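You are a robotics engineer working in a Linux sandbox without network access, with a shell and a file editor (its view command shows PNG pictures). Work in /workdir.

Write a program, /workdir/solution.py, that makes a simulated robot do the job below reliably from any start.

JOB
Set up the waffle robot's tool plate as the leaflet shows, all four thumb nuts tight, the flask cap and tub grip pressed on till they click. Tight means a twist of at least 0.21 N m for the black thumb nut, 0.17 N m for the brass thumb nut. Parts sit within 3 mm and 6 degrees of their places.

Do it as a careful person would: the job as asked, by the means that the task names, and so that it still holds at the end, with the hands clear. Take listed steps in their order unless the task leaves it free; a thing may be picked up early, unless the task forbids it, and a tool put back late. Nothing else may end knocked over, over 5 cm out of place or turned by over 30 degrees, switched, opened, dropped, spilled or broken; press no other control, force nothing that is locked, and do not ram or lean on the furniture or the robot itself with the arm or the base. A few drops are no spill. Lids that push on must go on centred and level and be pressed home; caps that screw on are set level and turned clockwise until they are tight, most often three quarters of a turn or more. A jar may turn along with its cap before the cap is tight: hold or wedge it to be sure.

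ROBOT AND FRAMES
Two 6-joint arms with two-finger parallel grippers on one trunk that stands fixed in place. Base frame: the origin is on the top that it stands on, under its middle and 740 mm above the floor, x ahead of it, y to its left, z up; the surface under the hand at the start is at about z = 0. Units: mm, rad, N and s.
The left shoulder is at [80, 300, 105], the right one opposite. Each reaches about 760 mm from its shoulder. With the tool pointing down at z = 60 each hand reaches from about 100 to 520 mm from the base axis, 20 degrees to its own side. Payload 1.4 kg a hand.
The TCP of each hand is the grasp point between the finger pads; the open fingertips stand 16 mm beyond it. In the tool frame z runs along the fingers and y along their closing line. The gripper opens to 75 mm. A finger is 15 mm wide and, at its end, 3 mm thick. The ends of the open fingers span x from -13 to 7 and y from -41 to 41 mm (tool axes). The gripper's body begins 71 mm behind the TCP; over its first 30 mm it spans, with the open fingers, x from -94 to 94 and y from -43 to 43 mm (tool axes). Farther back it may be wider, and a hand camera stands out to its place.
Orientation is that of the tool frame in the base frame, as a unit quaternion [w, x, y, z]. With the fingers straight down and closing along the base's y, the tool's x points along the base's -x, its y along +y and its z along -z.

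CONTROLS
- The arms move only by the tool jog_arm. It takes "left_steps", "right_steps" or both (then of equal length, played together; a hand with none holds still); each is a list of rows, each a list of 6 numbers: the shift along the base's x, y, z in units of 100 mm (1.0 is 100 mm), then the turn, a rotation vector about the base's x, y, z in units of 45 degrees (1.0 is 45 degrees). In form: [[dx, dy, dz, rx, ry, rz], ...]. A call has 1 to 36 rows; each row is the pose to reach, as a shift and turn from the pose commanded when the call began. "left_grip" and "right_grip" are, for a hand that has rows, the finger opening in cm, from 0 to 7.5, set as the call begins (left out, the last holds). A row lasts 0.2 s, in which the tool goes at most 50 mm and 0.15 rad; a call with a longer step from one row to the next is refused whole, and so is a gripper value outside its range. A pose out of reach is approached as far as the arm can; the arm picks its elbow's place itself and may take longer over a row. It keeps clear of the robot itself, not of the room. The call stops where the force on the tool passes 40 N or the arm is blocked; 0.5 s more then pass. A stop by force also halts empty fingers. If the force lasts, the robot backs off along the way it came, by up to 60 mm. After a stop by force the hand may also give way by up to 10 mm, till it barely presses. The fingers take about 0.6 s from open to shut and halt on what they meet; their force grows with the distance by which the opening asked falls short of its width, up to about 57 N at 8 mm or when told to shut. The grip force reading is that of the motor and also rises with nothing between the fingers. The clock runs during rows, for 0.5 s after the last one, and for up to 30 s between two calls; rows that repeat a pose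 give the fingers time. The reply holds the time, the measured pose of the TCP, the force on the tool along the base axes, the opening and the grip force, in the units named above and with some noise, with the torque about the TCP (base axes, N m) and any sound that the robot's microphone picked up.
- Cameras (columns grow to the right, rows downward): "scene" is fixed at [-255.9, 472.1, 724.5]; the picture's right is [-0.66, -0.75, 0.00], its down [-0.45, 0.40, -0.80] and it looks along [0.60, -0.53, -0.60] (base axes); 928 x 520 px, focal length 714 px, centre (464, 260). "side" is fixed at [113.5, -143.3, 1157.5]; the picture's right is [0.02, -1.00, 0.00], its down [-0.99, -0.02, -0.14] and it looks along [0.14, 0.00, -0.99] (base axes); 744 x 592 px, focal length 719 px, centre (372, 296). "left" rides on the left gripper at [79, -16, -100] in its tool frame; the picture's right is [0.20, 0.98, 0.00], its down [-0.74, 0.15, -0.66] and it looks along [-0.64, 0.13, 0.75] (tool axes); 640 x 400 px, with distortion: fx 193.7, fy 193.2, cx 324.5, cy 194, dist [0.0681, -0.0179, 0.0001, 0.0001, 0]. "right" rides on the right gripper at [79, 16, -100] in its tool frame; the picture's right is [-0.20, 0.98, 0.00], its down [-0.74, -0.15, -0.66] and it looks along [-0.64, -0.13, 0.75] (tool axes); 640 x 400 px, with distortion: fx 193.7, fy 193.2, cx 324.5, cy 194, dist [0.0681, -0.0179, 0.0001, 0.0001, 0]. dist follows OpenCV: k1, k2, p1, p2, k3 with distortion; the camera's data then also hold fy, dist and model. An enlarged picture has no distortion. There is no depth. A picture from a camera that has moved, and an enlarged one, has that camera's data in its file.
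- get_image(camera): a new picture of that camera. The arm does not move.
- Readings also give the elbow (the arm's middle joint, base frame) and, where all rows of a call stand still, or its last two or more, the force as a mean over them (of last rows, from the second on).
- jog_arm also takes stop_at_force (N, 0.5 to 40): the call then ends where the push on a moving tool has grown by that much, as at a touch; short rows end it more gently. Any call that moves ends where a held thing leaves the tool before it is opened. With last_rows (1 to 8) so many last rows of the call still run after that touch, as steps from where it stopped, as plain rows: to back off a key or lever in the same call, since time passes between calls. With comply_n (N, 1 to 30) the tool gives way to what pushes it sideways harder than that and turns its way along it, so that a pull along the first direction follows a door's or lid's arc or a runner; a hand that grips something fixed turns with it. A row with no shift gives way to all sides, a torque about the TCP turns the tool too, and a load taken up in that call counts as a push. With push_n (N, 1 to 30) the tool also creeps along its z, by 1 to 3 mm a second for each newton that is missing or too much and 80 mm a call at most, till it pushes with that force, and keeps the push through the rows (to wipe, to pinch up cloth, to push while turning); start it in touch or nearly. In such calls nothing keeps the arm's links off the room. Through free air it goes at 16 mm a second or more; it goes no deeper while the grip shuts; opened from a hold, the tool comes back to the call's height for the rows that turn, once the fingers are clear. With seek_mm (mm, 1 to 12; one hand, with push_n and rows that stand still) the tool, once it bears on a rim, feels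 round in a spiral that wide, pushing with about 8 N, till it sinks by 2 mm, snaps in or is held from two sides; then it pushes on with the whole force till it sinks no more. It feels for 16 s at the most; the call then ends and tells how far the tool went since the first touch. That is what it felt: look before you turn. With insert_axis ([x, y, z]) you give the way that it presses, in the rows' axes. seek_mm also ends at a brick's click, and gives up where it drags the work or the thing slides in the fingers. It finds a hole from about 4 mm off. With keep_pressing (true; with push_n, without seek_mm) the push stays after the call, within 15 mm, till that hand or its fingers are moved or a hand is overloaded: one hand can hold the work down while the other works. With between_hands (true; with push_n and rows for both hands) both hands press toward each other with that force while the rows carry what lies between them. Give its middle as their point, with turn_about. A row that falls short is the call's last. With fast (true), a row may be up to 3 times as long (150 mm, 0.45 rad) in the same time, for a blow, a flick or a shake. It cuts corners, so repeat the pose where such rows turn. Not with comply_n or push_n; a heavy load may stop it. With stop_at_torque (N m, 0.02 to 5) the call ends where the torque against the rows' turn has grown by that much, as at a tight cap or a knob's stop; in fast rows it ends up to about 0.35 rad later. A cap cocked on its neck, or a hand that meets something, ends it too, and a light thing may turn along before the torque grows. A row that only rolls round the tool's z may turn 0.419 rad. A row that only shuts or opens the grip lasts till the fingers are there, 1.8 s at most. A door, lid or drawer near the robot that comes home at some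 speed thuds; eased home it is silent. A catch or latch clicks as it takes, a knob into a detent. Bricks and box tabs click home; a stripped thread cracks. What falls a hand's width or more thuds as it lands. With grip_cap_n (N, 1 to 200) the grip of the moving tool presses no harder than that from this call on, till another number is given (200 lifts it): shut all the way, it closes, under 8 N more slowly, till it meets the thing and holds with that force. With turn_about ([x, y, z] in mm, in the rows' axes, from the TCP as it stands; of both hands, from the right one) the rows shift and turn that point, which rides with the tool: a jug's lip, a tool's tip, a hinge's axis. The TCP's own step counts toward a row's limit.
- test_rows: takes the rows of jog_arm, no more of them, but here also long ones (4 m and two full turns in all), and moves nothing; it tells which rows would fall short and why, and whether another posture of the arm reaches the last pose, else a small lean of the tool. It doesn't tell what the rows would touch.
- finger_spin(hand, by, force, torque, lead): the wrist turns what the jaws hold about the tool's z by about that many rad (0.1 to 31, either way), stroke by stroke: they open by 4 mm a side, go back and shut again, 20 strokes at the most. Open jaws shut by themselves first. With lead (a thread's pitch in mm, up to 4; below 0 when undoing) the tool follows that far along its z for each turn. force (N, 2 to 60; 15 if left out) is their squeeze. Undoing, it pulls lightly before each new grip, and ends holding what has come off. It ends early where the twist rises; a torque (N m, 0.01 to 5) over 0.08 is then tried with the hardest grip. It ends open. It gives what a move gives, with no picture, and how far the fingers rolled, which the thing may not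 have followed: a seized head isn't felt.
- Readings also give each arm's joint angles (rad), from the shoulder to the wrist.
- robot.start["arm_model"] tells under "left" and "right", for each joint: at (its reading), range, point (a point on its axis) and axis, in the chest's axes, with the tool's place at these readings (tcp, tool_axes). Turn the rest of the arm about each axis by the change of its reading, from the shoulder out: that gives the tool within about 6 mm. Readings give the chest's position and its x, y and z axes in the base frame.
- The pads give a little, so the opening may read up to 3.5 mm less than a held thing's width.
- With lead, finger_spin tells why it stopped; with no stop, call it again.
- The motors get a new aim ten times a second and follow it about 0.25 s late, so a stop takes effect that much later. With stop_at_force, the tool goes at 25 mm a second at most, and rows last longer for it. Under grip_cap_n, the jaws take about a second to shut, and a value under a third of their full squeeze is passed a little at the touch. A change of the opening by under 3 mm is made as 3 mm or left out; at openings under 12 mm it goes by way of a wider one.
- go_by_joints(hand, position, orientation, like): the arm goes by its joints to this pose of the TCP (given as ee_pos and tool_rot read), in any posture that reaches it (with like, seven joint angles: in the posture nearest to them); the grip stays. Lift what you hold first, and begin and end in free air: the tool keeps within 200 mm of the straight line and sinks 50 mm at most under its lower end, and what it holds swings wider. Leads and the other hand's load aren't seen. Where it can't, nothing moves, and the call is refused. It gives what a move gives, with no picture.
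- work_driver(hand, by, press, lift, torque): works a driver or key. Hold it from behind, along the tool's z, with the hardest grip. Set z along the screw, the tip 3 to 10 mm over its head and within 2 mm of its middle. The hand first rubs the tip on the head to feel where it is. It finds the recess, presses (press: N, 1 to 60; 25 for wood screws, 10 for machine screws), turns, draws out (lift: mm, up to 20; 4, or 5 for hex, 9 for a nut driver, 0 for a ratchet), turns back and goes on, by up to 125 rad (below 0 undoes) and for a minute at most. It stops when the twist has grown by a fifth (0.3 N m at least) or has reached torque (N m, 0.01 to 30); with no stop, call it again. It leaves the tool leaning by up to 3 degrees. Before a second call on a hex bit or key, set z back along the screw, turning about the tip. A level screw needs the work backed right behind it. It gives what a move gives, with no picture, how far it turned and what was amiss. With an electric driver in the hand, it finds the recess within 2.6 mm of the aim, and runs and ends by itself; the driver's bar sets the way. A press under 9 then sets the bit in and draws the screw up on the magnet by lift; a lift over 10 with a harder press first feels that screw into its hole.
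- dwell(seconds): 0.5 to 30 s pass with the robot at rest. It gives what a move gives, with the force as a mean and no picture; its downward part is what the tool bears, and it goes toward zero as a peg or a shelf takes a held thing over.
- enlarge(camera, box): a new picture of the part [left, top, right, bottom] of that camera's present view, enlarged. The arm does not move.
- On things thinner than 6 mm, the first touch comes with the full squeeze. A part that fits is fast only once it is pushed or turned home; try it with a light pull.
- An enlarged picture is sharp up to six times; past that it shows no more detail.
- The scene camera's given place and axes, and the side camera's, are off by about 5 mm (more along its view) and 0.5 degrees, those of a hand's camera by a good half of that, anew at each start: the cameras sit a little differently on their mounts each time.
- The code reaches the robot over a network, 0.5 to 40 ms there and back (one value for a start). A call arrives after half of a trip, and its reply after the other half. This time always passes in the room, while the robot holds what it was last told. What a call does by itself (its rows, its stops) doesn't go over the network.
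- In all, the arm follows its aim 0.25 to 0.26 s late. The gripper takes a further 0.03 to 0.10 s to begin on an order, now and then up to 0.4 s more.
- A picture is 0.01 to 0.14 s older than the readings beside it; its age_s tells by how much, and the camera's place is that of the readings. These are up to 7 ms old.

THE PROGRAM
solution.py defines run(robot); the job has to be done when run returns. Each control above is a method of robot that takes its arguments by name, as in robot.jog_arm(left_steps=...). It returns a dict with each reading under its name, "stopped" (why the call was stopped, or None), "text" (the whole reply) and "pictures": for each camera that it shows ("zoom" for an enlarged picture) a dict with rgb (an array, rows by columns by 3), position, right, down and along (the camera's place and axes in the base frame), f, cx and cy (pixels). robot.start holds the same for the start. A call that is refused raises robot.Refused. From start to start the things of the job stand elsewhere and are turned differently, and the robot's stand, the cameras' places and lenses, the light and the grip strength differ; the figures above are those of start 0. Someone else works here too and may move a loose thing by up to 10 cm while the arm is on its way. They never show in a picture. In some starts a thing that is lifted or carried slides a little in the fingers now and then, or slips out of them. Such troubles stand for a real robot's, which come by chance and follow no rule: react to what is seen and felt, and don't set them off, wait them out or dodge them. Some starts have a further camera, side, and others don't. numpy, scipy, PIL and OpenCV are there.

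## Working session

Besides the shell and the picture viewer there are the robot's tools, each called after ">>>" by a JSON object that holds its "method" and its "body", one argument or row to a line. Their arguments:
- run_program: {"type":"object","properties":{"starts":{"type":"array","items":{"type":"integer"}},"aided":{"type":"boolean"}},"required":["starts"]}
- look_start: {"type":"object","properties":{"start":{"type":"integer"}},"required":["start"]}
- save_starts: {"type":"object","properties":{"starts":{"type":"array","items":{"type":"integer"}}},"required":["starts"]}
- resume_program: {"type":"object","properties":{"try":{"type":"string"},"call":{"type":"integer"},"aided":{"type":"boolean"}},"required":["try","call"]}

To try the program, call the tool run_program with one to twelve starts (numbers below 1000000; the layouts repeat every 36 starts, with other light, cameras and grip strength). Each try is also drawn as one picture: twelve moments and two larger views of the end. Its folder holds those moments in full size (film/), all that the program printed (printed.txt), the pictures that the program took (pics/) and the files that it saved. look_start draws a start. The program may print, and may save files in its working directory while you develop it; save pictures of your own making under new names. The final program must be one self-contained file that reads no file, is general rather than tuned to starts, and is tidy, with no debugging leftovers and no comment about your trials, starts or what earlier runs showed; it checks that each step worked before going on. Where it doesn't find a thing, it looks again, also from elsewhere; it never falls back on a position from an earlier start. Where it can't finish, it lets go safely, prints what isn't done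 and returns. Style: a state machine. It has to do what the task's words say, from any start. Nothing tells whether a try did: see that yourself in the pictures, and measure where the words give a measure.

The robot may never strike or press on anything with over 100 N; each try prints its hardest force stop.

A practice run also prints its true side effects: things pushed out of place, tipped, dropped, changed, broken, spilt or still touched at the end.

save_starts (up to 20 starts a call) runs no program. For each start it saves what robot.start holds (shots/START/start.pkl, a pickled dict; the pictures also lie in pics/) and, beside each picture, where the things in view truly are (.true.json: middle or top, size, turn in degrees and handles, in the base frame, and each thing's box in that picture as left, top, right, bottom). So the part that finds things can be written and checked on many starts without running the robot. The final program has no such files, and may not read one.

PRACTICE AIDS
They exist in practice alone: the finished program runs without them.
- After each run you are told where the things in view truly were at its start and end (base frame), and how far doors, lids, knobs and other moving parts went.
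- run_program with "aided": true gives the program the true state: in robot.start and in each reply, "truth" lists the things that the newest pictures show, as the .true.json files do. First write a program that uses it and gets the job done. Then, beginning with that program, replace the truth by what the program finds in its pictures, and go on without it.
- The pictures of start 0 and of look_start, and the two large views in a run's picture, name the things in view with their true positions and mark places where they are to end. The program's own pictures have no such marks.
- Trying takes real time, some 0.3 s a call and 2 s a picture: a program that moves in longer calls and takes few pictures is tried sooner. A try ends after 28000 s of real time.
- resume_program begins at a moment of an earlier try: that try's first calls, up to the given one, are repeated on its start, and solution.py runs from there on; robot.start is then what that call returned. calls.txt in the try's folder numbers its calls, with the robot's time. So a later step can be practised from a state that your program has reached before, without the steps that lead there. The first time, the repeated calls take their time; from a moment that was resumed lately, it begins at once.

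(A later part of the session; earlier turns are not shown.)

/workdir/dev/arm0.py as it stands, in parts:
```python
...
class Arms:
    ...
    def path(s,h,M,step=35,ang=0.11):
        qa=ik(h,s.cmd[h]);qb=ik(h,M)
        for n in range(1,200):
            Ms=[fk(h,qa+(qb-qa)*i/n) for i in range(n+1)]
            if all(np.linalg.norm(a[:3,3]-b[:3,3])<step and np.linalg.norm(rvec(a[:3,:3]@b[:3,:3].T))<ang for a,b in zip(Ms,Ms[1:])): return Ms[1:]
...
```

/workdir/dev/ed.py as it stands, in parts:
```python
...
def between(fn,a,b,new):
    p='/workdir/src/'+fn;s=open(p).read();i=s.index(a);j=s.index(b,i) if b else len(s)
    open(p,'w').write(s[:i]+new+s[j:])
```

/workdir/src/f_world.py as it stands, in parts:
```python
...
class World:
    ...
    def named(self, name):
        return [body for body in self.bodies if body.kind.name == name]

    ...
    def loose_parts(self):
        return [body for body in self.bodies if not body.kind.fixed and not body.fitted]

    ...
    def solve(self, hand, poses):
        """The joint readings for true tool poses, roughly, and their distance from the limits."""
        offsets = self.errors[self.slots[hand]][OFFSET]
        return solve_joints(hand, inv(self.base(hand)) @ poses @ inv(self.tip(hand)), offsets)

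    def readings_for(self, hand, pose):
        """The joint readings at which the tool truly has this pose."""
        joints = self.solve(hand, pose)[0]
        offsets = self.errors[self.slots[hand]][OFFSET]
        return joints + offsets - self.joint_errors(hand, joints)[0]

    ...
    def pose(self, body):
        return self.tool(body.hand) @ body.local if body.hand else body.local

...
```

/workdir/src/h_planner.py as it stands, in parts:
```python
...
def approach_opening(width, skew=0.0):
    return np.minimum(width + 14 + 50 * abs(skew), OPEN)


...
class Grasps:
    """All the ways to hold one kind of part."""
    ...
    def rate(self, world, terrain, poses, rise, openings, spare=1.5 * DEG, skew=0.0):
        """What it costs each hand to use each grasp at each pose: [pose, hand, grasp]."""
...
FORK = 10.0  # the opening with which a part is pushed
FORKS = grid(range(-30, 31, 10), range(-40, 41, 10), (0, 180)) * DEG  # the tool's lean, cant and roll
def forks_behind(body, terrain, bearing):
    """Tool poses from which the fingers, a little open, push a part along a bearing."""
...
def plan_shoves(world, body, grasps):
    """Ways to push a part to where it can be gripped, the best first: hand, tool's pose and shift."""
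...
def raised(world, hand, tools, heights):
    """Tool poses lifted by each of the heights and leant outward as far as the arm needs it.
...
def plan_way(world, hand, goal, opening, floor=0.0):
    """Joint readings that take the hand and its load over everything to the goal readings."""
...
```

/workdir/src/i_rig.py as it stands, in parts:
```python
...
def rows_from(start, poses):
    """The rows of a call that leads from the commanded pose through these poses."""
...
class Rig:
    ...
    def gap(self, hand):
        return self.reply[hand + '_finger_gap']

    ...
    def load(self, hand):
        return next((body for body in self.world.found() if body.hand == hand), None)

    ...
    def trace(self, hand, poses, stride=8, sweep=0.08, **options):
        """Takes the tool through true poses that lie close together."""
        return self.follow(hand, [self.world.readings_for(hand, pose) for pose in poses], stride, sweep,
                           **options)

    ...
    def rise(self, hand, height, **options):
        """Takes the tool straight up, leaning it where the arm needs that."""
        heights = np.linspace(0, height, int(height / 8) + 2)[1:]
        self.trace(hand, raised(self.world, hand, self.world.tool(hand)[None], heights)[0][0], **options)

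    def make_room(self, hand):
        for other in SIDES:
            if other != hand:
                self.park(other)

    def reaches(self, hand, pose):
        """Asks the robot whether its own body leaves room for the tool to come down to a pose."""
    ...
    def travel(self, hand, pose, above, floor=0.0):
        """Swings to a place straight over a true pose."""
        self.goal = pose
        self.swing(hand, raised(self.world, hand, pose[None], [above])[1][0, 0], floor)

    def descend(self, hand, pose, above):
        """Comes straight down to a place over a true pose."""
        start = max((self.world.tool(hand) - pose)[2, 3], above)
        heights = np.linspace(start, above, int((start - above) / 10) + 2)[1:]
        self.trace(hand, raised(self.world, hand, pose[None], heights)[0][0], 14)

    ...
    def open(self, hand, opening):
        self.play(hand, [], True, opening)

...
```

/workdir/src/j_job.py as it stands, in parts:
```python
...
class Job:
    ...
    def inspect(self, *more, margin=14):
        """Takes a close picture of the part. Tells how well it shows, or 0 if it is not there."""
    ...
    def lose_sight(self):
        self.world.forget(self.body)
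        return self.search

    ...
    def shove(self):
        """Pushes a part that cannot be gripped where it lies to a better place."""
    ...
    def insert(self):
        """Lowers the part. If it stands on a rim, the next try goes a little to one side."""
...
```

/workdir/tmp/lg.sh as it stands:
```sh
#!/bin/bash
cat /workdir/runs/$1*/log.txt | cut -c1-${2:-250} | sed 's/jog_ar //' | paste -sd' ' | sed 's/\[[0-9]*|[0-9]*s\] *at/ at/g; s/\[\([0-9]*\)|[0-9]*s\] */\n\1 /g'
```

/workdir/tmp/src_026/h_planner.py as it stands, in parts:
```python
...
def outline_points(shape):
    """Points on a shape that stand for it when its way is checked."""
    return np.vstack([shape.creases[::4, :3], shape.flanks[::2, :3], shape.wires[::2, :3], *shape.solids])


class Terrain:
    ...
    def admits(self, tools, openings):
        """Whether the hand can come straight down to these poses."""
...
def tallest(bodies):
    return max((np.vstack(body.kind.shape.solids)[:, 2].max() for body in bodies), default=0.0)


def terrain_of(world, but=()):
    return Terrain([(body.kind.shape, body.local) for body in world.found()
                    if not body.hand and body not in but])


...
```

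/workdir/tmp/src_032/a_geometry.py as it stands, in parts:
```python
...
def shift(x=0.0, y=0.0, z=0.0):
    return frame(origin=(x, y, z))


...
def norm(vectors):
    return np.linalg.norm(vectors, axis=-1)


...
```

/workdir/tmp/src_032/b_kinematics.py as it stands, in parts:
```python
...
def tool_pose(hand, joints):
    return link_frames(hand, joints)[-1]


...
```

```bash
cd /workdir && cat dev/hooks.py; cat tmp/s1.py; cat tmp/sm.sh; cat dev/build.py; cat tmp/devsol.py; nproc
```

```text
"""Development wrapper: logs calls, states and annotated views; supports resuming."""
import sys,os,time,pickle,json,traceback,copy,re
os.environ.setdefault('OMP_NUM_THREADS','1')
sys.path[:0]=['/workdir/src','/workdir/dev']
import j_job
from j_job import *
from data import draw
from PIL import Image
CFG=json.load(open('/workdir/dev/cfg.json'))
T0=time.time();LOG=None;N=[0];V=[0]
def log(*a):
    LOG.write('[%d|%ds] '%(N[0],time.time()-T0)+' '.join(str(x) for x in a)+'\n');LOG.flush()
def f(v,d=1): return '['+' '.join('%.*f'%(d,x) for x in v)+']'
def tw(t): return f(t[:3])+f(t[3:]/DEG)
STD=re.compile(r'^(t|(left|right)_[a-z_ ]+|chest [a-z]+|(left|right) joints allow.*):')
class Proxy:
    def __init__(s,r): s.r=r;s.start=r.start;s.Refused=r.Refused
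    def __getattr__(s,n):
        if n.startswith('__'): raise AttributeError(n)
        def call(**k):
            N[0]+=1
            try: r=getattr(s.r,n)(**k)
            except s.Refused as e: log('!! REFUSED',n,str(e)[:300]);raise
            if n not in('enlarge','get_image'):
                h=k.get('hand') or ('left' if 'left_steps' in k else 'right')
                extra=' | '.join(l for l in r['text'].split('\n') if l and not STD.match(l))
                o={a:(round(b,2) if isinstance(b,float) else b) for a,b in k.items() if not a.endswith('steps') and a!='hand'}
                rows=k.get(h+'_steps')
                if h+'_ee_pos' in r: log('   ',n[:6],h[0],len(rows) if rows else '',f(np.array(rows[-1][:3])*100) if rows else '',o or '','->',f(r[h+'_ee_pos']),'F',f(r[h+'_force'],0),'M',f(r[h+'_moment'],2),'gap',r[h+'_finger_gap'],r[h+'_gripper_force'],(r['stopped'] or '')[:90],extra[:60] if r['stopped'] else extra,'t%d'%r['t'])
                elif 'every row' not in r['text']: log('   ',n,r['text'][:400])
                if r.get('truth'): TRUTH[:]=r['truth']
            return r
        return call
TRUTH=[]
_obs=World.observe
def observe(w,v):
    S=_obs(w,v);V[0]+=1
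    log('  view',V[0],v.camera,' '.join('%s %.2f'%(b.kind.name,s) for b,s in S.items()))
    if CFG.get('pics',1):
        im=draw(w,v,1);Image.fromarray(im).save('v%03d.jpg'%V[0],quality=85)
    if CFG.get('keep'): pickle.dump((v.camera,v.rgb,v.given,v.focal,v.centre,v.pose,v.screens and [m for _,m in v.screens],[(b.kind.name,w.pose(b),b.hand) for b in w.found()]),open('v%03d.pkl'%V[0],'wb'))
    J=JOB[0]
    if J.body is not None and J.move is not None and J.body.hand and J.steps: log('      held err',tw(twist_between(J.target(),w.pose(J.body))),'slide',tw(twist_between(inv(J.move.grasp),J.body.local)))
    return S
World.observe=observe
_abs=World._absorb
def absorb(w,v,b,fit,gate):
    r=_abs(w,v,b,fit,gate)
    if not r and fit.support>0.6: log('      gated',b.kind.name,'%.2f %d/%d'%(fit.support,w.surprise,gate))
    return r
World._absorb=absorb
_play=Rig.play
def play(rig,hand,rows,*a,**k):
    try: return _play(rig,hand,rows,*a,**k)
    finally:
        if len(rows): log('      at',f((read_pose(rig.reply,hand)-tool_pose(hand,rows[-1]))[:3,3]))
Rig.play=play
_add=Hunt.add
def add(h,v,places):
    t=time.time();r=_add(h,v,places);log('      hunt',h.kind.name,len(h.poses),'poses ->',None if r is None else f(r.pose[:3,3])+f(rotvec(r.pose)/DEG,0)+' %.2f %d %s'%(r.support,r.evidence,r.certain),'%ds'%(time.time()-t));return r
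Hunt.add=add
JOB=[None]
class P(pickle.Pickler):
    def persistent_id(s,o):
        if isinstance(o,Kind): return ('kind',o.name)
        if isinstance(o,Proxy): return ('robot',)
        if isinstance(o,View): return ('none',)
        if isinstance(o,Grasps): return ('grasps',o.kind.name)
class U(pickle.Unpickler):
    def persistent_load(s,p):
        if p[0]=='robot': return s.robot
        if p[0]=='none': return None
        k=KINDS.get(p[1],OPEN_FINGERS)
        return k if p[0]=='kind' else Grasps(k)
def save(J,name):
    with open('s%04d_%s.pkl'%(N[0],name),'wb') as o: P(o).dump((J,V[0]))
def wrap(name):
    fn=getattr(Job,name)
    def state(J,*a):
        if not a:
            with open('s%04d_%s.pkl'%(N[0],name),'wb') as o: P(o).dump((J,V[0])) if name in CFG.get('save',['choose','press','lose_load','search','put_back','back_off']) else None
            if not os.path.getsize(o.name): os.remove(o.name)
        m=J.move;info=''
        if name=='approach':
            T=J.grasp_pose();info='%s %s w%d tilt %d skew %d at %s -> %s'%(J.body.kind.name,m.hand,m.width,np.degrees(np.arcsin(-T[2,0])),m.skew/DEG,f(J.body.local[:3,3],0),'final' if m.final else f(m.target[:3,3],0))
        if name=='audit': info=' '.join('%s %s %.1f'%(b.kind.name,f((b.local-J.goal(st))[:3,3]),b.kind.mismatch(b.local,J.goal(st))[1]/DEG) for st,b in J.done.items())
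        if name=='finish': info=' '.join('%s %s %.1f'%(b.kind.name,f((b.local-J.goal(st))[:3,3]),b.kind.mismatch(b.local,J.goal(st))[1]/DEG) for st,b in J.done.items() if b.local is not None)
        if name=='choose' and J.steps:
            info='%s try %d missing %s'%(J.step.label,J.tries,[b.kind.name for b in J.world.missing()])
            if J.step.label==CFG.get('stop'): log('STOP');return None
        if name in('release','press','insert') and J.body.hand: info=tw(twist_between(J.target(),J.world.pose(J.body)))
        if name in('check','run_down','tighten','reach_nut'): info=f((J.body.local-J.goal())[:3,3])+' %.1f'%(J.body.kind.mismatch(J.body.local,J.goal())[1]/DEG)
        log(name.upper(),info)
        try: r=fn(J,*a)
        except (Slipped,Blocked) as e: log('!!',type(e).__name__);raise
        return r
    def outer(J,*a):
        return state(J,*a)
    outer.__name__=name
    setattr(Job,name,outer)
src=open('/workdir/src/j_job.py').read()
STATES=re.findall(r'def (\w+)\(self\)',src[src.index('# -- the states'):])
for n in STATES:
    if n not in CFG.get('nolog',[]): wrap(n)
def run(robot):
    global LOG,T0
    LOG=open('log.txt','w');T0=time.time();N[0]=V[0]=0;R=Proxy(robot)
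    try:
        if CFG.get('resume') and robot.start.get('t',0)>0:
            u=U(open('/workdir/runs/'+CFG['resume'],'rb'));u.robot=R;J,V[0]=u.load();JOB[0]=J
            m=re.search(r's(\d+)_(\w+)\.pkl',CFG['resume']);N[0]=int(m[1]);first=getattr(J,CFG.get('state') or m[2])
            for o,d in ((J,dict(done={},audits=0,view=None)),(J.world,dict(shunned=[])),(J.rig,dict(clicked=False,goal=np.eye(4)))):
                for a,b in d.items(): o.__dict__.setdefault(a,b)
            if CFG.get('fresh_steps',1): J.steps=[s for s in leaflet_steps() if s.label in [x.label for x in J.steps]]
            if CFG.get('script'): exec(open(CFG['script']).read(),dict(globals(),J=J,R=R));return
            J.survey=first;J.run()
        else:
            J=JOB[0]=Job(R)
            if CFG.get('skip'): J.steps=[s for s in J.steps if not any(k in s.label for k in CFG['skip'])]
            if CFG.get('script'): J.survey();exec(open(CFG['script']).read(),dict(globals(),J=J,R=R))
            else: J.run()
    except Exception: log(traceback.format_exc());print(traceback.format_exc()[-900:])
    import resource;print('real',round(time.time()-T0),'cpu',round(time.process_time()),'MB',resource.getrusage(0).ru_maxrss//1024)
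w=J.world;rig=J.rig;b=w.named('brass')[0]
def test(hand,poses):
    rig.make_room(hand)
    down = raised(w, hand, poses[0][None], [30, 15, 0])[1][0]
    way = plan_way(w, hand, down[0], OPEN)
    way = np.r_[way[np.linspace(0, len(way) - 1, 20).astype(int)], down,w.solve(hand,np.array(poses))[0]]
    rows = rows_from(rig.servos[hand].command, [tool_pose(hand, joints) for joints in way])
    t=R.r.test_rows(**{hand + '_steps': rows})['text']
    m=re.search(r'\(row (\d+)',t)
    return int(m[1]) if m else 0
S=plan_shoves(w,b,Grasps(b.kind));E=terrain_of(w)
for h,T,d in S:
    if norm(d)<99: continue
    out=[]
    for back in (0,30,60,90):
        P=[shift(*unit(d)*s)@T for s in np.linspace(-back,100,12)]
        out.append((test(h,P),bool(E.admits(P[0][None],np.array([10.]))[0])))
    log(h,f(T[:3,3],0),f(T[:3,2],2),f(T[:3,0],2),f(d,0),out,test(h,[P[-1]]))
#!/bin/bash
# short summary of a run
/workdir/tmp/lg.sh $1 ${2:-150} | grep -E "^[0-9]+ (APPROACH|SEARCH|SHOVE|LOSE|BACK|PUT|!!|hunt|SURVEY|AUDIT|FINISH|ABANDON|Traceback)" | sed 's/APPROACH //; s/ skew 0//; s/ tilt 0//; s/ -> final//; s/ [0-9]* poses//' | cut -c1-${2:-100}
"""Concatenates src/*.py into one self-contained file."""
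import glob,re,sys
parts=[]
for fn in sorted(glob.glob('/workdir/src/[a-z]_*.py')):
    s=open(fn).read()
    s=re.sub(r'^from [a-z]_\w+ import \*\n+','',s)
    parts.append(s.strip('\n'))
out=sys.argv[1] if len(sys.argv)>1 else '/workdir/tmp/built.py'
open(out,'w').write('\n\n\n'.join(parts)+'\n')
print(out,len(open(out).readlines()),'lines')
import sys
sys.path.insert(0,'/workdir/dev')
from hooks import run
2
```

```bash
cd /workdir && cat dev/ed.py && cat src/f_world2.py && cat src/e_parts.py
```

```text
def sub(fn,a,b,n=1):
    p='/workdir/src/'+fn;s=open(p).read();assert s.count(a)>=1,(fn,a)
    assert n==0 or s.count(a)==1,('ambiguous',fn,a)
    open(p,'w').write(s.replace(a,b))
def between(fn,a,b,new):
    p='/workdir/src/'+fn;s=open(p).read();i=s.index(a);j=s.index(b,i) if b else len(s)
    open(p,'w').write(s[:i]+new+s[j:])
from f_world import *

# ----------------------------------------------------------------------------------- terrain

FINGER_PROFILE = np.array([(15.8, -6, 2.7), (0, -20, 5.5), (-12, -30, 7.6), (-24, -40, 12.5),
                           (-33, -50, 16), (-54, -60, 25)])  # z, back edge, thickness


def finger_points():
    """Points on a finger whose pad is at y = 0."""
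    levels = np.r_[np.arange(15.8, -13, -4.0), np.arange(-18, -55, -6.0)]
    back, thick = (np.interp(-levels, -FINGER_PROFILE[:, 0], FINGER_PROFILE[:, i]) for i in (1, 2))
    points = [(x, y, z) for z, rear, out in zip(levels, back, thick)
              for x, y in ((6, 0), (6, out), (-4, out), ((rear - 4) / 2, out), (rear, out / 2), (rear, 0))]
    return np.array(points + [(1, 0, 15.8), (1, 2.7, 15.8)])


FINGER_POINTS = finger_points()
BODY_POINTS = np.vstack([
    grid(np.linspace(-93, 8, 7), np.linspace(-48, 48, 7), [-62]),
    grid([-93], np.linspace(-42, 42, 7), [-49]), grid([-72], np.linspace(-42, 42, 7), [-44]),
    grid([25, 45, 65], [-20, 0, 20], [-100]), grid([76, 92], np.linspace(-32, 32, 5), [-95]),
    grid([104], np.linspace(-32, 32, 5), [-115]),
    [(-44 + r * np.cos(a), r * np.sin(a), z) for a in np.arange(16) * np.pi / 8
     for r, z in ((45, -100), (95, -140))]])


def fingers_at(opening):
    points = FINGER_POINTS + Y * opening / 2
    return np.r_[points, points * (1, -1, 1)]


def outline_points(shape):
    """Points on a shape that stand for it when its way is checked."""
    return np.vstack([shape.creases[::4, :3], shape.flanks[::2, :3], shape.wires[::2, :3], *shape.solids])


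class Terrain:
    """The height of everything on the table, widened by a narrow and by a broad margin."""
    CORNER, SIZE = np.array([-400.0, -1000.0]), (1300, 2000)

    def __init__(self, things, room=True):
        heights = np.zeros(self.SIZE, np.float32)
        if room:
            heights[int(770 - self.CORNER[0]):] = 600
            for x, y, radius, height in ((0, 0, 58, 75), (-25, 0, 45, 600), (60, 300, 52, 190),
                                         (60, -300, 52, 190)):
                cv2.circle(heights, self._cells(np.array([x, y]))[::-1].tolist(), radius, height, -1)
            for side in (1, -1):
                (x0, y0), (x1, y1) = self._cells(np.array([(15, 300 * side - 105), (105, 300 * side + 105)]))
                np.maximum(heights[x0:x1, y0:y1], 14, out=heights[x0:x1, y0:y1])
        for shape, pose in things:
            for corners, planes in zip(shape.solids, shape.planes):
                self._add(heights, apply(pose, corners), planes @ inv(pose))
        self.bare = heights
        self.narrow, self.broad = (
            cv2.dilate(heights, cv2.getStructuringElement(cv2.MORPH_ELLIPSE, (size, size)))
            for size in (5, 19))

    @classmethod
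    def _cells(cls, points):
        cells = (points[..., :2] + (0.5 - cls.CORNER).astype(np.float32)).astype(np.int32)
        return np.clip(cells, 0, np.array(cls.SIZE, np.int32) - 1)

    def _add(self, heights, corners, planes):
        cells = self._cells(corners)
        low, high = cells.min(0), cells.max(0) + 1
        inside = np.zeros(high - low, np.uint8)
        cv2.fillConvexPoly(inside, cv2.convexHull(cells[:, ::-1] - low[::-1]), 1)
        x, y = (np.arange(a, b) + offset for a, b, offset in zip(low, high, self.CORNER))
        top = np.full(inside.shape, corners[:, 2].max())
        for a, b, c, d in planes[planes[:, 2] > 0.3]:
            top = np.minimum(top, -(a * x[:, None] + b * y + d) / c)
        patch = heights[low[0]:high[0], low[1]:high[1]]
        np.maximum(patch, top * inside, out=patch, casting='unsafe')

    @classmethod
    def under(cls, heights, poses, points):
        """Points that ride with each of the poses: their own heights and those beneath them."""
        placed = (np.c_[points, np.ones(len(points))].astype(np.float32)
                  @ np.swapaxes(poses[..., :3, :], -1, -2).astype(np.float32))
        cells = cls._cells(placed)
        return placed[..., 2], heights[cells[..., 0], cells[..., 1]]

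    @classmethod
    def gap(cls, heights, poses, points):
        return np.subtract(*cls.under(heights, poses, points)).min(-1)

    def admits(self, tools, openings):
        """Whether the hand can come straight down to these poses."""
        free = self.gap(self.broad, tools, BODY_POINTS) > 4
        for opening in np.unique(openings):
            chosen = free & (openings == opening)
            free[chosen] = self.gap(self.narrow, tools[chosen], fingers_at(opening)) > 1.1
        return free


def tallest(bodies):
    return max((np.vstack(body.kind.shape.solids)[:, 2].max() for body in bodies), default=0.0)


def terrain_of(world, but=()):
    return Terrain([(body.kind.shape, body.local) for body in world.found()
                    if not body.hand and body not in but])
from d_views import *

# ------------------------------------------------------------------------------------- parts

UPRIGHT = np.eye(4)


def lowest(shape, pose):
    return apply(pose, np.vstack(shape.solids))[:, 2].min()


@dataclass
class Pinch:
    """A place where two faces of a part can be taken between the fingers."""
    centre: tuple
    axis: np.ndarray
    width: float
    depth: float  # how far the fingertips best reach beyond the centre
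    cost: float = 0.0


@dataclass(eq=False)
class Kind:
    name: str
    shape: Shape
    colour: str = 'grey'
    core: tuple = ()  # width, length, bottom and top of the plain piece by which it is spotted
    pinches: tuple = ()
    count: int = 1
    folds: int = 1  # how many times it looks the same in a turn; 0 if it is round
    fixed: bool = False
    support: float = 0.5  # the share of its edges that a picture must show
    squeeze: float = 200.0  # the most that the fingers may press on it (N)
    play: float = 0.0  # how far it can shift in its seat
    reversible: bool = False  # it looks much the same turned end for end
    plain: float = 0.75  # the share of its edges that a close picture usually shows at least
    tips: tuple = ((X, 0),)  # the ways it may lie on the table, the usual one first
    tumbles: tuple = ()  # further ways in which it may lie after a fall

    def doubt(self, pose, deviations):
        """The covariance of a twist of such a part. A round one's turn about its axis is left out."""
        root = np.diag(deviations)
        if not self.folds:
            root[3:] -= 0.99 * np.outer(pose[:3, 2], pose[:3, 2]) @ root[3:]
        return root @ root.T

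    @cached_property
    def rests(self):
        tipped = [turn(axis, degrees * DEG) for axis, degrees in self.tips + self.tumbles]
        return [shift(z=-lowest(self.shape, each)) @ each for each in tipped]

    @cached_property
    def symmetries(self):
        count = self.folds or 24
        return np.array([turn(Z, 2 * np.pi * i / count) for i in range(count)])

    def reversals(self, pose):
        """The poses in which such a part is turned end for end in the same place."""
        turned = [pose @ about(Z * np.mean(self.core[2:]), np.r_[0, 0, 0, np.pi * axis])
                  for axis in ((X, Y, Z) if self.folds == 1 else (Y,))]
        return [each for each in turned if each[2, 2] > -0.7 or (X, 180) in self.tumbles]

    def same_side_up(self, pose, other):
        return ((pose @ self.symmetries)[:, 2, :3] @ other[2, :3]).max() > 0.8

    def mismatch(self, pose, other):
        """How far apart two poses of such a part are: their middles, and their turn."""
        turns = norm(rotvec(pose[:3, :3].T @ (other @ self.symmetries)[:, :3, :3]))
        if not self.folds:
            turns = np.arccos(np.clip(pose[:3, 2] @ other[:3, 2], -1, 1))
        return norm(apply(pose, self.shape.middle) - apply(other, self.shape.middle)), turns.min()

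    def sits(self, pose, goal, height=0.0):
        """Whether such a part is at its goal, or at most so high over it."""
        error = (pose - goal)[:3, 3]
        return norm(error[:2]) < 2.5 and -3 < error[2] < height + 1.8 and self.mismatch(pose, goal)[1] < 4.5 * DEG


def tab_pinch(kind):
    return Pinch((0, HOLE_Y[kind] + 11, 6), X, 30, 4)


OVER = ((X, 90), (X, 180))
KINDS = {kind.name: kind for kind in (
    Kind('plate', plate_shape(), 'grey', (350, 200, 0, 12), fixed=True),
    Kind('leaflet', leaflet_shape(), fixed=True),
    Kind('stand', stand_shape(), 'grey', (46, 46, 0, 52), folds=4, fixed=True),
    Kind('cradle', mount_shape('cradle'), 'blue', (58, 130, 0, 16),
         (Pinch((0, -45, 9), X, 58, 6), Pinch((0, -10, 9), X, 58, 6, 1),
          Pinch((0, 40, 9), X, 58, 6, 4), tab_pinch('cradle'))),
    Kind('holder', mount_shape('holder'), 'red', (58, 58, 0, 36),
         (tab_pinch('holder'), Pinch((0, -5, 22), X, 58, 10, 0.5), Pinch((0, 0, 24), Y, 58, 9, 2))),
    Kind('dock', mount_shape('dock'), 'black', (70, 54, 0, 12),
         (tab_pinch('dock'), Pinch((25, 0, 7), Y, 54, 4, 3), Pinch((-25, 0, 7), Y, 54, 4, 3)),
         plain=0.6),
    Kind('nut', nut_shape(28, 19, 8.7), 'black', (28, 28, 5, 16), (Pinch((0, 0, 10.5), X, 28, 7),),
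         count=3, folds=0, plain=0.65, tumbles=OVER),
    Kind('body', fork_body_shape(), 'grey', (60, 44, 0, 16),
         (Pinch((0, 0, 13), X, 60, 3.5), Pinch((0, 0, 13), Y, 44, 3.5), Pinch((0, 0, 8), X, 60, 5),
          Pinch((0, 0, 8), Y, 44, 5)), folds=2, play=1, tumbles=((X, 90), (Y, 90))),
    Kind('skewer', skewer_shape(), 'white', (12, 36, 0, 12),
         (Pinch((0, 0, 9.5), X, 12, 2), Pinch((0, 9, 9.5), X, 12, 2),
          Pinch((0, -9, 9.5), X, 12, 2, 0.5), Pinch((0, 0, 7), X, 12, 4),
          Pinch((0, 0, 11), Y, 36, 2, 4)), count=2, play=1),
    Kind('clamp', clamp_shape(), 'grey', (60, 36, 0, 16),
         (Pinch((0, 0, 9), X, 60, 6), Pinch((0, 0, 9), Y, 36, 6)), folds=2, play=1,
         tumbles=(*OVER, (Y, 90))),
    Kind('brass', nut_shape(24, 18, 6.6), 'yellow', (24, 24, 5, 16),
         (Pinch((0, 0, 10.5), X, 24, 7),), folds=0, tumbles=OVER),
    Kind('tub', tub_shape(), 'white', (50, 122, 0, 36),
         (Pinch((0, 10, 30), X, 50, 12), Pinch((0, 47, 26), X, 50, 10),
          Pinch((0, -30, 30), X, 50, 12, 2), Pinch((0, 48, 28), Y, 26, 6, 4)),
         support=0.45, plain=0.6, play=1),
    Kind('flask', flask_shape(), 'white', (46, 46, 14, 26), (Pinch((0, 0, 68), X, 21, 12),),
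         folds=0, support=0.45, plain=0.65, play=1.3, tumbles=((X, 101),)),
    Kind('grip', grip_shape(), 'grey', (32, 22, 0, 27),
         (Pinch((0, 0, 13.5), X, 32, 8), Pinch((0, 0, 13.5), X, 32, 2, 1),
          Pinch((0, 0, 13.5), Y, 22, 8), Pinch((0, 0, 13.5), Z, 27, 6, 1)),
         folds=2, reversible=True, plain=0.7, play=1, tips=((X, 90), (X, 0)), tumbles=((X, 180), (Y, 90))),
    Kind('cap', cap_shape(), 'yellow', (29, 29, 0, 18), (Pinch((0, 0, 10), X, 29, 7),), folds=0,
         play=1.3, tumbles=OVER),
    Kind('brush', brush_shape(), 'green', (30, 30, 48, 72), (Pinch((0, 0, 61), X, 30, 9),), folds=0,
         tumbles=((X, 88), (X, 180))),
    Kind('pull', pull_shape(), 'corded', (51, 37, 0, 32),
         (Pinch((0, 0, 18), Y, 37, 11), Pinch((0, 0, 18), X, 51, 11)), folds=2, support=0.45,
         plain=0.7, tumbles=(*OVER, (Y, 90))),
)}
OPEN_FINGERS = Kind('fingers', open_fingers_shape(), fixed=True, support=0.6)


@dataclass(eq=False)
class Step:
    """One part's place in the leaflet."""
    label: str
    part: str
    base: str  # the part that it sits on
    seat: tuple  # where it ends, in that part's frame
    travel: float  # how far above its seat it first meets anything
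    bearing: float = 0.0  # how far above its seat it comes to rest by its own weight
    lead: float = 0.0  # the pitch of a nut's thread
    twist: float = 0.0  # at which a nut is tight (N m)
    clicks: bool = False


def leaflet_steps():
    names = {'cradle': 'tub cradle', 'holder': 'flask holder', 'dock': 'fork dock'}
    for part, name in names.items():
        yield Step(name, part, 'plate', (STUD_X[part], STUD_Y - HOLE_Y[part], PLATE_TOP), 22)
    for part, name in names.items():
        yield Step(f'black nut of the {name}', 'nut', 'plate', (STUD_X[part], STUD_Y, 22), 12, 7, 1.25, 0.21)
    yield Step('fork body', 'body', 'dock', (0, 0, 4), 8)
    yield Step('left skewer', 'skewer', 'body', (-19, 0, 10), 6)
    yield Step('right skewer', 'skewer', 'body', (19, 0, 10), 6)
    yield Step('fork clamp', 'clamp', 'body', (0, 0, 19.5), 25.5)
    yield Step('brass nut', 'brass', 'body', (0, 0, 35.5), 9.5, 5.5, 1.0, 0.17)
    yield Step('batter tub', 'tub', 'cradle', (0, 0, 4), 12)
    yield Step('flask', 'flask', 'holder', (0, 0, 4), 32)
    yield Step('tub grip', 'grip', 'tub', (0, 50, 36), 10, 4, clicks=True)
    yield Step('flask cap', 'cap', 'flask', (0, 0, 79.5), 12.5, 3.5, clicks=True)
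    yield Step('oil brush', 'brush', 'plate', (*TUBE, 16), 48)
    yield Step('pull block', 'pull', 'plate', (*PULL_PINS, PLATE_TOP), 14)
```

```bash
cd /workdir && cat > tmp/e1.py <<'EOF'
import sys; sys.path.insert(0,'/workdir/dev')
from ed import *
between('h_planner.py','def plan_shoves','def plan_stroke','''def plan_shoves(world, body, grasps):
    """Ways to push a part to where it can be gripped, the best first: hand, tool's poses and shift."""
    kind, openings, shoves = body.kind, np.full(len(FORKS), FORK), []
    everything, others = terrain_of(world), terrain_of(world, but=[body])

    def free_at(tools, terrain):
        spares = [world.solve(hand, np.array([tools, shift(z=15) @ tools]))[1].min(0) for hand in SIDES]
        return terrain.admits(tools, openings) & (np.array(spares) > 2 * DEG)

    for bearing in np.arange(0, 360, 15) * DEG:
        tools, ahead = forks_behind(body, everything, bearing), rot(Z * bearing) @ X
        behind = np.logical_and.accumulate([free_at(shift(*-back * ahead) @ tools, everything)
                                            for back in range(0, 91, 15)])[::3]
        for length in range(10, 101, 10):
            there = shift(*(length - 6) * ahead) @ body.local
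            behind &= free_at(shift(*length * ahead) @ tools, others)
            if not behind.any() or abs(others.gap(others.bare, there, outline_points(kind.shape))) > 2:
                break
            if length in (40, 70, 100):
                cost = length / 40 + grasps.rate(world, others, there @ kind.symmetries, 15,
                                                 approach_opening(grasps.widths)).min()
                for back, hand, fork in np.argwhere(behind & np.isfinite(cost)):
                    poses = [shift(*s * ahead) @ tools[fork] for s in np.linspace(-45 * back, length, 12)]
                    shoves.append((cost + back / 10 + 4 * norm(FORKS[fork, :2]) ** 2,
                                   list(SIDES)[hand], np.array(poses), length * ahead))
    return [shove[1:] for shove in sorted(shoves, key=lambda shove: shove[0])]


''')
between('i_rig.py','    def reaches','    def swing','''    def reaches(self, hand, pose, *onward):
        """Asks the robot whether its own body leaves the tool room to come down to a pose and go on."""
        self.make_room(hand)
        down = raised(self.world, hand, pose[None], [30, 15, 0])[1][0]
        way = plan_way(self.world, hand, down[0], OPEN)
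        way = [*way[np.linspace(0, len(way) - 1, 30 - len(onward)).astype(int)], *down,
               *(self.world.readings_for(hand, each) for each in onward)]
        rows = rows_from(self.servos[hand].command, [tool_pose(hand, joints) for joints in way])
        return 'would meet' not in self.robot.test_rows(**{hand + '_steps': rows})['text']

''')
between('j_job.py','    def shove','    def approach','''    def shove(self):
        """Pushes a part that cannot be gripped where it lies to a better place."""
        rig, body, planned = self.rig, self.body, self.body.local
        for self.hand, poses, way in plan_shoves(self.world, body, self.grasps[body.kind])[:200]:
            if rig.reaches(self.hand, *poses) and rig.reaches(self.hand, poses[-1]):
                break
        else:
            return self.finish
        rig.travel(self.hand, poses[0], 40, tallest(self.world.loose_parts()))
        rig.open(self.hand, FORK)
        if self.inspect(margin=40):
            poses = shift(*(body.local - planned)[:2, 3]) @ poses
            rig.descend(self.hand, poses[0], 0)
            rig.trace(self.hand, poses, 5, touching=True)
            rig.rise(self.hand, 40, touching=True)
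            body.local = shift(*way) @ body.local
        return self.lose_sight()

''')
EOF
python3 tmp/e1.py && cat > tmp/t1.py <<'EOF'
import sys,time; sys.path[:0]=['/workdir/dev','/workdir/src']
from load import *
J=load('033_start19/s0480_choose')
w=J.world;b=w.named('brass')[0]
print(b.local)
t=time.time();S=plan_shoves(w,b,Grasps(b.kind));print(len(S),time.time()-t)
for h,P,d in S[:200:6]: print(h,P[0,:3,3].round(),P[0,:3,2].round(2),d.round())
EOF
python3 tmp/t1.py; echo '{"keep":0,"resume":"033_start19/s0480_choose.pkl","stop":"batter tub"}' > dev/cfg.json
```

```text
[[  0.98  -0.21  -0.   133.54]
 [  0.21   0.98  -0.   317.42]
 [  0.     0.     1.     0.01]
 [  0.     0.     0.     1.  ]]
64 1.9158403873443604
left [138. 283.  21.] [-0.5   0.   -0.87] [ 0. 70.  0.]
left [138. 284.  21.] [-0.5   0.15 -0.85] [ 0. 70.  0.]
left [138. 193.  21.] [-0.5   0.   -0.87] [ 0. 70.  0.]
left [138. 203.  21.] [-0.5   0.   -0.87] [  0. 100.   0.]
left [131. 290.  21.] [-0.59  0.29 -0.75] [18. 68.  0.]
left [123. 343.  21.] [-0.36 -0.38 -0.85] [ 50. -87.   0.]
left [138. 341.  21.] [-0.5   0.   -0.87] [  -0. -100.    0.]
left [138. 396.  21.] [-0.5   0.   -0.87] [  -0. -100.    0.]
left [138. 385.  21.] [-0.5   0.15 -0.85] [  -0. -100.    0.]
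left [126. 341.  20.] [-0.56 -0.32 -0.77] [ 35. -61.   0.]
left [131. 340.  21.] [-0.52  0.02 -0.85] [ 18. -68.   0.]
```

>>> {"method": "resume_program", "body": {
  "try": "033_start19",
  "call": 480
}}

```text
start 19: the program ran to its end; ended at 787 s after 99 calls; force stops 0; side effects: none; picture: runs/038_start19/film.png
truly, at the start (base frame, mm): fork dock middle [259.0, 473.0, 6.0], turned 70.0 degrees; flask holder middle [478.0, 517.0, 18.0], turned -157.0 degrees; tub cradle middle [190.0, 43.0, 8.0], turned 79.0 degrees; fork body middle [372.0, 638.0, 23.0], turned 64.0 degrees; fork skewer middle [240.0, 681.0, 6.0], turned -76.0 degrees; fork skewer middle [385.0, 742.0, 6.0], turned -61.0 degrees; fork clamp middle [49.0, 495.0, 8.0], turned -143.0 degrees; small flask middle [619.0, -69.0, 46.0], turned 131.0 degrees; small batter tub middle [320.0, -178.0, 23.0], turned -36.0 degrees; corded pull block middle [441.0, 37.0, 16.0], turned 4.0 degrees; oil brush middle [430.0, 137.0, 36.0], turned 137.0 degrees; black thumb nut middle [430.0, 403.0, 8.0], turned 168.0 degrees; black thumb nut middle [521.0, 158.0, 8.0], turned 172.0 degrees; black thumb nut middle [502.0, 323.0, 8.0], turned -106.0 degrees; brass thumb nut middle [137.0, 319.0, 8.0], turned -2.0 degrees; flask cap middle [492.0, 243.0, 9.0], turned -94.0 degrees
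truly, at the end (base frame, mm): fork dock middle [276.0, 375.0, 18.0], turned -90.0 degrees; flask holder middle [279.0, 285.0, 30.0], turned -90.0 degrees; tub cradle middle [315.0, 200.0, 20.0], turned -90.0 degrees; fork body middle [304.0, 375.0, 38.0], turned -90.0 degrees; fork skewer middle [348.0, 394.0, 32.0], turned -90.0 degrees; fork skewer middle [348.0, 356.0, 32.0], turned -90.0 degrees; fork clamp middle [304.0, 375.0, 43.0], turned 90.0 degrees; small flask middle [619.0, -69.0, 46.0], turned 131.0 degrees; small batter tub middle [320.0, -178.0, 23.0], turned -36.0 degrees; corded pull block middle [441.0, 37.0, 16.0], turned 4.0 degrees; oil brush middle [430.0, 137.0, 36.0], turned 137.0 degrees; black thumb nut middle [237.0, 200.0, 30.0], turned 139.0 degrees; black thumb nut middle [237.0, 375.0, 30.0], turned 73.0 degrees; black thumb nut middle [237.0, 285.0, 30.0], turned -24.0 degrees; brass thumb nut middle [137.0, 319.0, 8.0], turned -2.0 degrees; flask cap middle [492.0, 243.0, 9.0], turned -94.0 degrees
Not done: brass nut, batter tub, flask, tub grip, flask cap, oil brush, pull block
real 205 cpu 27 MB 215
```

```bash
cd /workdir && cut -c1-420 runs/038_start19/log.txt | grep -v " at \[" | awk 'NR<14 || NR%8==0'
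```

```text
[480|0s] CHOOSE brass nut try 1 missing []
[480|1s] SHOVE 
[481|12s]     jog_ar r 32 [53.5 -761.1 74.0]  -> [201.7 -538.7 306.3] F [2 -2 4] M [-0.02 -0.07 -0.01] gap 35.1 0.1   t752
[482|13s]     test_rows left hand would fall short: row 16, 17, 18, 19, 20, 21, 22, 23, 24, 25, 26, 27, 28, 29, 30, 31, 32, 33 (row 16: the arm would meet the robot's body; short by 13.0 mm and 0.087 rad; another posture of the arm reaches the last pose)
[483|15s]     test_rows left hand would fall short: row 17, 18, 19, 20, 21, 22, 23, 24, 25, 26, 27, 28, 29, 30, 31, 32, 33 (row 17: the arm would meet the robot's body; short by 13.0 mm and 0.087 rad; another posture of the arm reaches the last pose)
[484|15s]     test_rows left hand would fall short: row 16, 17, 18, 19, 20, 21, 22, 23, 24, 25, 26, 27, 28, 29, 30, 31, 32, 33 (row 16: the arm would meet the robot's body; short by 13.0 mm and 0.087 rad; another posture of the arm reaches the last pose)
[485|17s]     test_rows left hand would fall short: row 17, 18, 19, 20, 21, 22, 23, 24, 25, 26, 27, 28, 29, 30, 31, 32, 33 (row 17: the arm would meet the robot's body; short by 13.0 mm and 0.087 rad; another posture of the arm reaches the last pose)
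[486|17s]     test_rows left hand would fall short: row 17, 18, 19, 20, 21, 22, 23, 24, 25, 26, 27, 28, 29, 30, 31, 32, 33 (row 17: the arm would meet the robot's body; short by 26.0 mm and 0.209 rad; another posture of the arm reaches the last pose)
[487|18s]     test_rows left hand would fall short: row 18, 19, 20, 21, 22, 23, 24, 25, 26, 27, 28, 29, 30, 31, 32, 33 (row 18: the arm would meet the robot's body; short by 18.0 mm and 0.349 rad; another posture of the arm reaches the last pose)
[488|19s]     test_rows left hand would fall short: row 17, 18, 19, 20, 21, 22, 23, 24, 25, 26, 27, 28, 29, 30, 31, 32, 33 (row 17: the arm would meet the robot's body; short by 39.0 mm and 0.192 rad; another posture of the arm reaches the last pose)
[489|20s]     test_rows left hand would fall short: row 18, 19, 20, 21, 22, 23, 24, 25, 26, 27, 28, 29, 30, 31, 32, 33 (row 18: the arm would meet the robot's body; short by 27.0 mm and 0.541 rad; another posture of the arm reaches the last pose)
[490|22s]     test_rows left hand would fall short: row 16, 17, 18, 19, 20, 21, 22, 23, 24, 25, 26, 27, 28, 29, 30, 31, 32, 33 (row 16: the arm would meet the robot's body; short by 7.0 mm and 0.035 rad; another posture of the arm reaches the last pose)
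[491|23s]     test_rows left hand would fall short: row 17, 18, 19, 20, 21, 22, 23, 24, 25, 26, 27, 28, 29, 30, 31, 32, 33 (row 17: the arm would meet the robot's body; short by 26.0 mm and 0.209 rad; another posture of the arm reaches the last pose)
[495|27s]     test_rows left hand would fall short: row 26, 27, 28, 29, 30, 31, 32, 33 (row 26: the arm would meet the robot's body; short by 11.0 mm and 0.157 rad; another posture of the arm reaches the last pose)
[506|39s]     jog_ar l 6 [-1.4 -1.5 28.4]  -> [144.0 192.1 129.6] F [1 1 2] M [-0.03 0.03 0.01] gap 41.1 0.0  left hand out of reach, approached as far as the arm can: row 1 (row 1: the arm would meet the robot's body; short by 3.0 mm and 0.07 rad) t763
[516|62s]     test_rows left hand would fall short: row 3, 4, 5, 6, 7, 8, 9, 10, 11, 12, 13, 14, 15, 16, 17, 18, 19, 20, 21, 22, 23, 24, 25, 26, 27, 28, 29, 30, 31, 32, 33 (row 3: the arm would meet the robot's body; short by 7.0 mm and 0.07 rad; another posture of the arm reaches the last pose)
[524|81s]     test_rows left hand would fall short: row 3, 4, 5, 6, 7, 8, 9, 10, 11, 12, 13, 14, 15 (row 3: the arm would meet the robot's body; short by 6.0 mm and 0.192 rad; another posture of the arm reaches the last pose)
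[532|99s]     test_rows left hand would fall short: row 3, 4, 5, 6, 7, 8, 9, 10, 11, 12, 13, 14, 15, 16 (row 3: the arm would meet the robot's body; short by 4.0 mm and 0.192 rad; another posture of the arm reaches the last pose)
[540|119s]     test_rows left hand would fall short: row 2, 3, 4, 5, 6, 7, 8, 9, 10, 11, 12, 13, 14, 15, 16, 17, 18, 19, 20, 21, 22, 23, 24, 25, 26, 27, 28, 29, 30, 31, 32, 33 (row 2: the arm would meet the robot's body; short by 5.0 mm and 0.052 rad; another posture of the arm reaches the last pose)
[548|139s]     test_rows left hand would fall short: row 3, 9, 10, 11, 12, 13, 14, 15, 16, 17, 18, 19, 20, 21, 22, 23, 24, 25, 26, 27, 28, 29, 30, 31, 32, 33 (row 3: the arm would meet the robot's body; short by 5.0 mm and 0.157 rad; another posture of the arm reaches the last pose)
[557|159s]     test_rows left hand would fall short: row 5, 6, 7, 8, 9, 10, 11, 12, 13, 14, 15, 16, 17, 18, 19, 20, 21, 22, 23, 24, 25, 26, 27, 28, 29, 30, 31, 32, 33 (row 5: the arm would meet the robot's body; short by 7.0 mm and 0.087 rad; another posture of the arm reaches the last pose)
[567|178s]     test_rows left hand would fall short: row 6, 7, 8, 9, 10, 11, 12, 13, 14, 15, 16, 17, 18, 19, 20, 21, 22, 23, 24, 25, 26, 27, 28, 29, 30, 31, 32, 33 (row 6: the arm would meet the robot's body; short by 13.0 mm and 0.175 rad; another posture of the arm reaches the last pose)
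[575|193s]     test_rows left hand would fall short: row 3, 4, 5, 6, 7, 8, 9, 10, 11, 12, 13, 14, 15, 16, 17, 18, 19, 20, 21, 22, 23, 24, 25, 26, 27, 28, 29, 30, 31, 32, 33 (row 3: the arm would meet the robot's body; short by 7.0 mm and 0.035 rad; another posture of the arm reaches the last pose)
```

```bash
cd /workdir && cut -c1-900 runs/038_start19/log.txt | sed -n '13,60p' | sed -E 's/row ([0-9]+), [0-9, ]+ \(row/row \1.. (row/' | cut -c1-260
```

```text
[490|22s]     test_rows left hand would fall short: row 16.. (row 16: the arm would meet the robot's body; short by 7.0 mm and 0.035 rad; another posture of the arm reaches the last pose)
[491|23s]     test_rows left hand would fall short: row 17.. (row 17: the arm would meet the robot's body; short by 26.0 mm and 0.209 rad; another posture of the arm reaches the last pose)
[492|24s]     test_rows left hand would fall short: row 18.. (row 18: the arm would meet the robot's body; short by 18.0 mm and 0.349 rad; another posture of the arm reaches the last pose)
[493|25s]     test_rows left hand would fall short: row 17.. (row 17: the arm would meet the robot's body; short by 39.0 mm and 0.192 rad; another posture of the arm reaches the last pose)
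[495|27s]     test_rows left hand would fall short: row 26.. (row 26: the arm would meet the robot's body; short by 11.0 mm and 0.157 rad; another posture of the arm reaches the last pose)
[497|28s]     test_rows left hand would fall short: row 26.. (row 26: the arm would meet the robot's body; short by 16.0 mm and 0.157 rad; another posture of the arm reaches the last pose)
[498|29s]     test_rows left hand would fall short: row 17.. (row 17: the arm would meet the robot's body; short by 24.0 mm and 0.122 rad; another posture of the arm reaches the last pose)
[500|31s]     test_rows left hand would fall short: row 27.. (row 27: the arm would meet the robot's body; short by 2.0 mm and 0.07 rad; another posture of the arm reaches the last pose)
[502|32s]     test_rows left hand would fall short: row 26.. (row 26: the arm would meet the robot's body; short by 19.0 mm and 0.105 rad; another posture of the arm reaches the last pose)
[505|38s]     jog_ar l 28 [-57.4 -335.5 -246.1]  -> [144.1 192.1 129.6] F [0 1 1] M [-0.09 0.03 0.02] gap 41.1 0.1  left hand out of reach, approached as far as the arm can: row 20 (row 20: the arm would meet the robot's body; short by 7.0 mm and 0.052 rad) t7
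[505|38s]       at [5.0 -8.1 67.8]
[505|38s] !! Blocked
[505|38s] BACK_OFF 
[506|39s]     jog_ar l 6 [-1.4 -1.5 28.4]  -> [144.0 192.1 129.6] F [1 1 2] M [-0.03 0.03 0.01] gap 41.1 0.0  left hand out of reach, approached as far as the arm can: row 1 (row 1: the arm would meet the robot's body; short by 3.0 mm and 0.07 rad) t763
[506|39s]       at [-0.3 2.0 -30.0]
[511|45s]   view 131 left cradle 0.87 plate 0.89 pull 0.75 holder 0.99 brush 0.82 nut 0.82 cap 0.86 grip 0.71
[511|45s] CHOOSE brass nut try 2 missing []
[511|46s] SHOVE 
[512|53s]     test_rows left hand would fall short: row 3.. (row 3: the arm would meet the robot's body; short by 5.0 mm and 0.035 rad; another posture of the arm reaches the last pose)
[513|56s]     test_rows left hand would fall short: row 6.. (row 6: the arm would meet the robot's body; short by 10.0 mm and 0.175 rad; another posture of the arm reaches the last pose)
[514|57s]     test_rows left hand would fall short: row 3.. (row 3: the arm would meet the robot's body; short by 5.0 mm and 0.035 rad; another posture of the arm reaches the last pose)
[515|60s]     test_rows left hand would fall short: row 6.. (row 6: the arm would meet the robot's body; short by 10.0 mm and 0.175 rad; another posture of the arm reaches the last pose)
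[516|62s]     test_rows left hand would fall short: row 3.. (row 3: the arm would meet the robot's body; short by 7.0 mm and 0.07 rad; another posture of the arm reaches the last pose)
[517|65s]     test_rows left hand would fall short: row 7.. (row 7: the arm would meet the robot's body; short by 4.0 mm and 0.105 rad; another posture of the arm reaches the last pose)
[518|66s]     test_rows left hand would fall short: row 2.. (row 2: the arm would meet the robot's body; short by 4.0 mm and 0.035 rad; another posture of the arm reaches the last pose)
[519|69s]     test_rows left hand would fall short: row 6.. (row 6: the arm would meet the robot's body; short by 12.0 mm and 0.192 rad; another posture of the arm reaches the last pose)
[520|73s]     test_rows left hand would fall short: row 6.. (row 6: the arm would meet the robot's body; short by 13.0 mm and 0.244 rad; another posture of the arm reaches the last pose)
[521|75s]     test_rows left hand would fall short: row 3.. (row 3: the arm would meet the robot's body; short by 7.0 mm and 0.07 rad; another posture of the arm reaches the last pose)
[522|77s]     test_rows left hand would fall short: row 7.. (row 7: the arm would meet the robot's body; short by 4.0 mm and 0.105 rad; another posture of the arm reaches the last pose)
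[523|78s]     test_rows left hand would fall short: row 2.. (row 2: the arm would meet the robot's body; short by 4.0 mm and 0.035 rad; another posture of the arm reaches the last pose)
[524|81s]     test_rows left hand would fall short: row 3.. (row 3: the arm would meet the robot's body; short by 6.0 mm and 0.192 rad; another posture of the arm reaches the last pose)
[525|83s]     test_rows left hand would fall short: row 9.. (row 9: the arm would meet the robot's body; short by 2.0 mm and 0.227 rad; another posture of the arm reaches the last pose)
[526|86s]     test_rows left hand would fall short: row 3.. (row 3: the arm would meet the robot's body; short by 10.0 mm and 0.105 rad; another posture of the arm reaches the last pose)
[527|87s]     test_rows left hand would fall short: row 7.. (row 7: the arm would meet the robot's body; short by 11.0 mm and 0.262 rad; another posture of the arm reaches the last pose)
[528|89s]     test_rows left hand would fall short: row 8.. (row 8: the arm would meet the robot's body; short by 4.0 mm and 0.105 rad; another posture of the arm reaches the last pose)
[529|92s]     test_rows left hand would fall short: row 3.. (row 3: the arm would meet the robot's body; short by 6.0 mm and 0.192 rad; another posture of the arm reaches the last pose)
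[530|94s]     test_rows left hand would fall short: row 9.. (row 9: the arm would meet the robot's body; short by 2.0 mm and 0.227 rad; another posture of the arm reaches the last pose)
[531|97s]     test_rows left hand would fall short: row 3.. (row 3: the arm would meet the robot's body; short by 10.0 mm and 0.105 rad; another posture of the arm reaches the last pose)
[532|99s]     test_rows left hand would fall short: row 3.. (row 3: the arm would meet the robot's body; short by 4.0 mm and 0.192 rad; another posture of the arm reaches the last pose)
[533|101s]     test_rows left hand would fall short: row 9.. (row 9: the arm would meet the robot's body; short by 3.0 mm and 0.192 rad; another posture of the arm reaches the last pose)
[534|103s]     test_rows left hand would fall short: row 9.. (row 9: the arm would meet the robot's body; short by 3.0 mm and 0.105 rad; another posture of the arm reaches the last pose)
[535|104s]     test_rows left hand would fall short: row 3.. (row 3: the arm would meet the robot's body; short by 4.0 mm and 0.192 rad; another posture of the arm reaches the last pose)
[536|108s]     test_rows left hand would fall short: row 6.. (row 6: the arm would meet the robot's body; short by 7.0 mm and 0.122 rad; another posture of the arm reaches the last pose)
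[537|111s]     test_rows left hand would fall short: row 2.. (row 2: the arm would meet the robot's body; short by 7.0 mm and 0.052 rad; another posture of the arm reaches the last pose)
[538|113s]     test_rows left hand would fall short: row 3.. (row 3: the arm would meet the robot's body; short by 14.0 mm and 0.07 rad; another posture of the arm reaches the last pose)
[539|116s]     test_rows left hand would fall short: row 2.. (row 2: the arm would meet the robot's body; short by 7.0 mm and 0.052 rad; another posture of the arm reaches the last pose)
[540|119s]     test_rows left hand would fall short: row 2.. (row 2: the arm would meet the robot's body; short by 5.0 mm and 0.052 rad; another posture of the arm reaches the last pose)
[541|123s]     test_rows left hand would fall short: row 2.. (row 2: the arm would meet the robot's body; short by 5.0 mm and 0.052 rad; another posture of the arm reaches the last pose)
```

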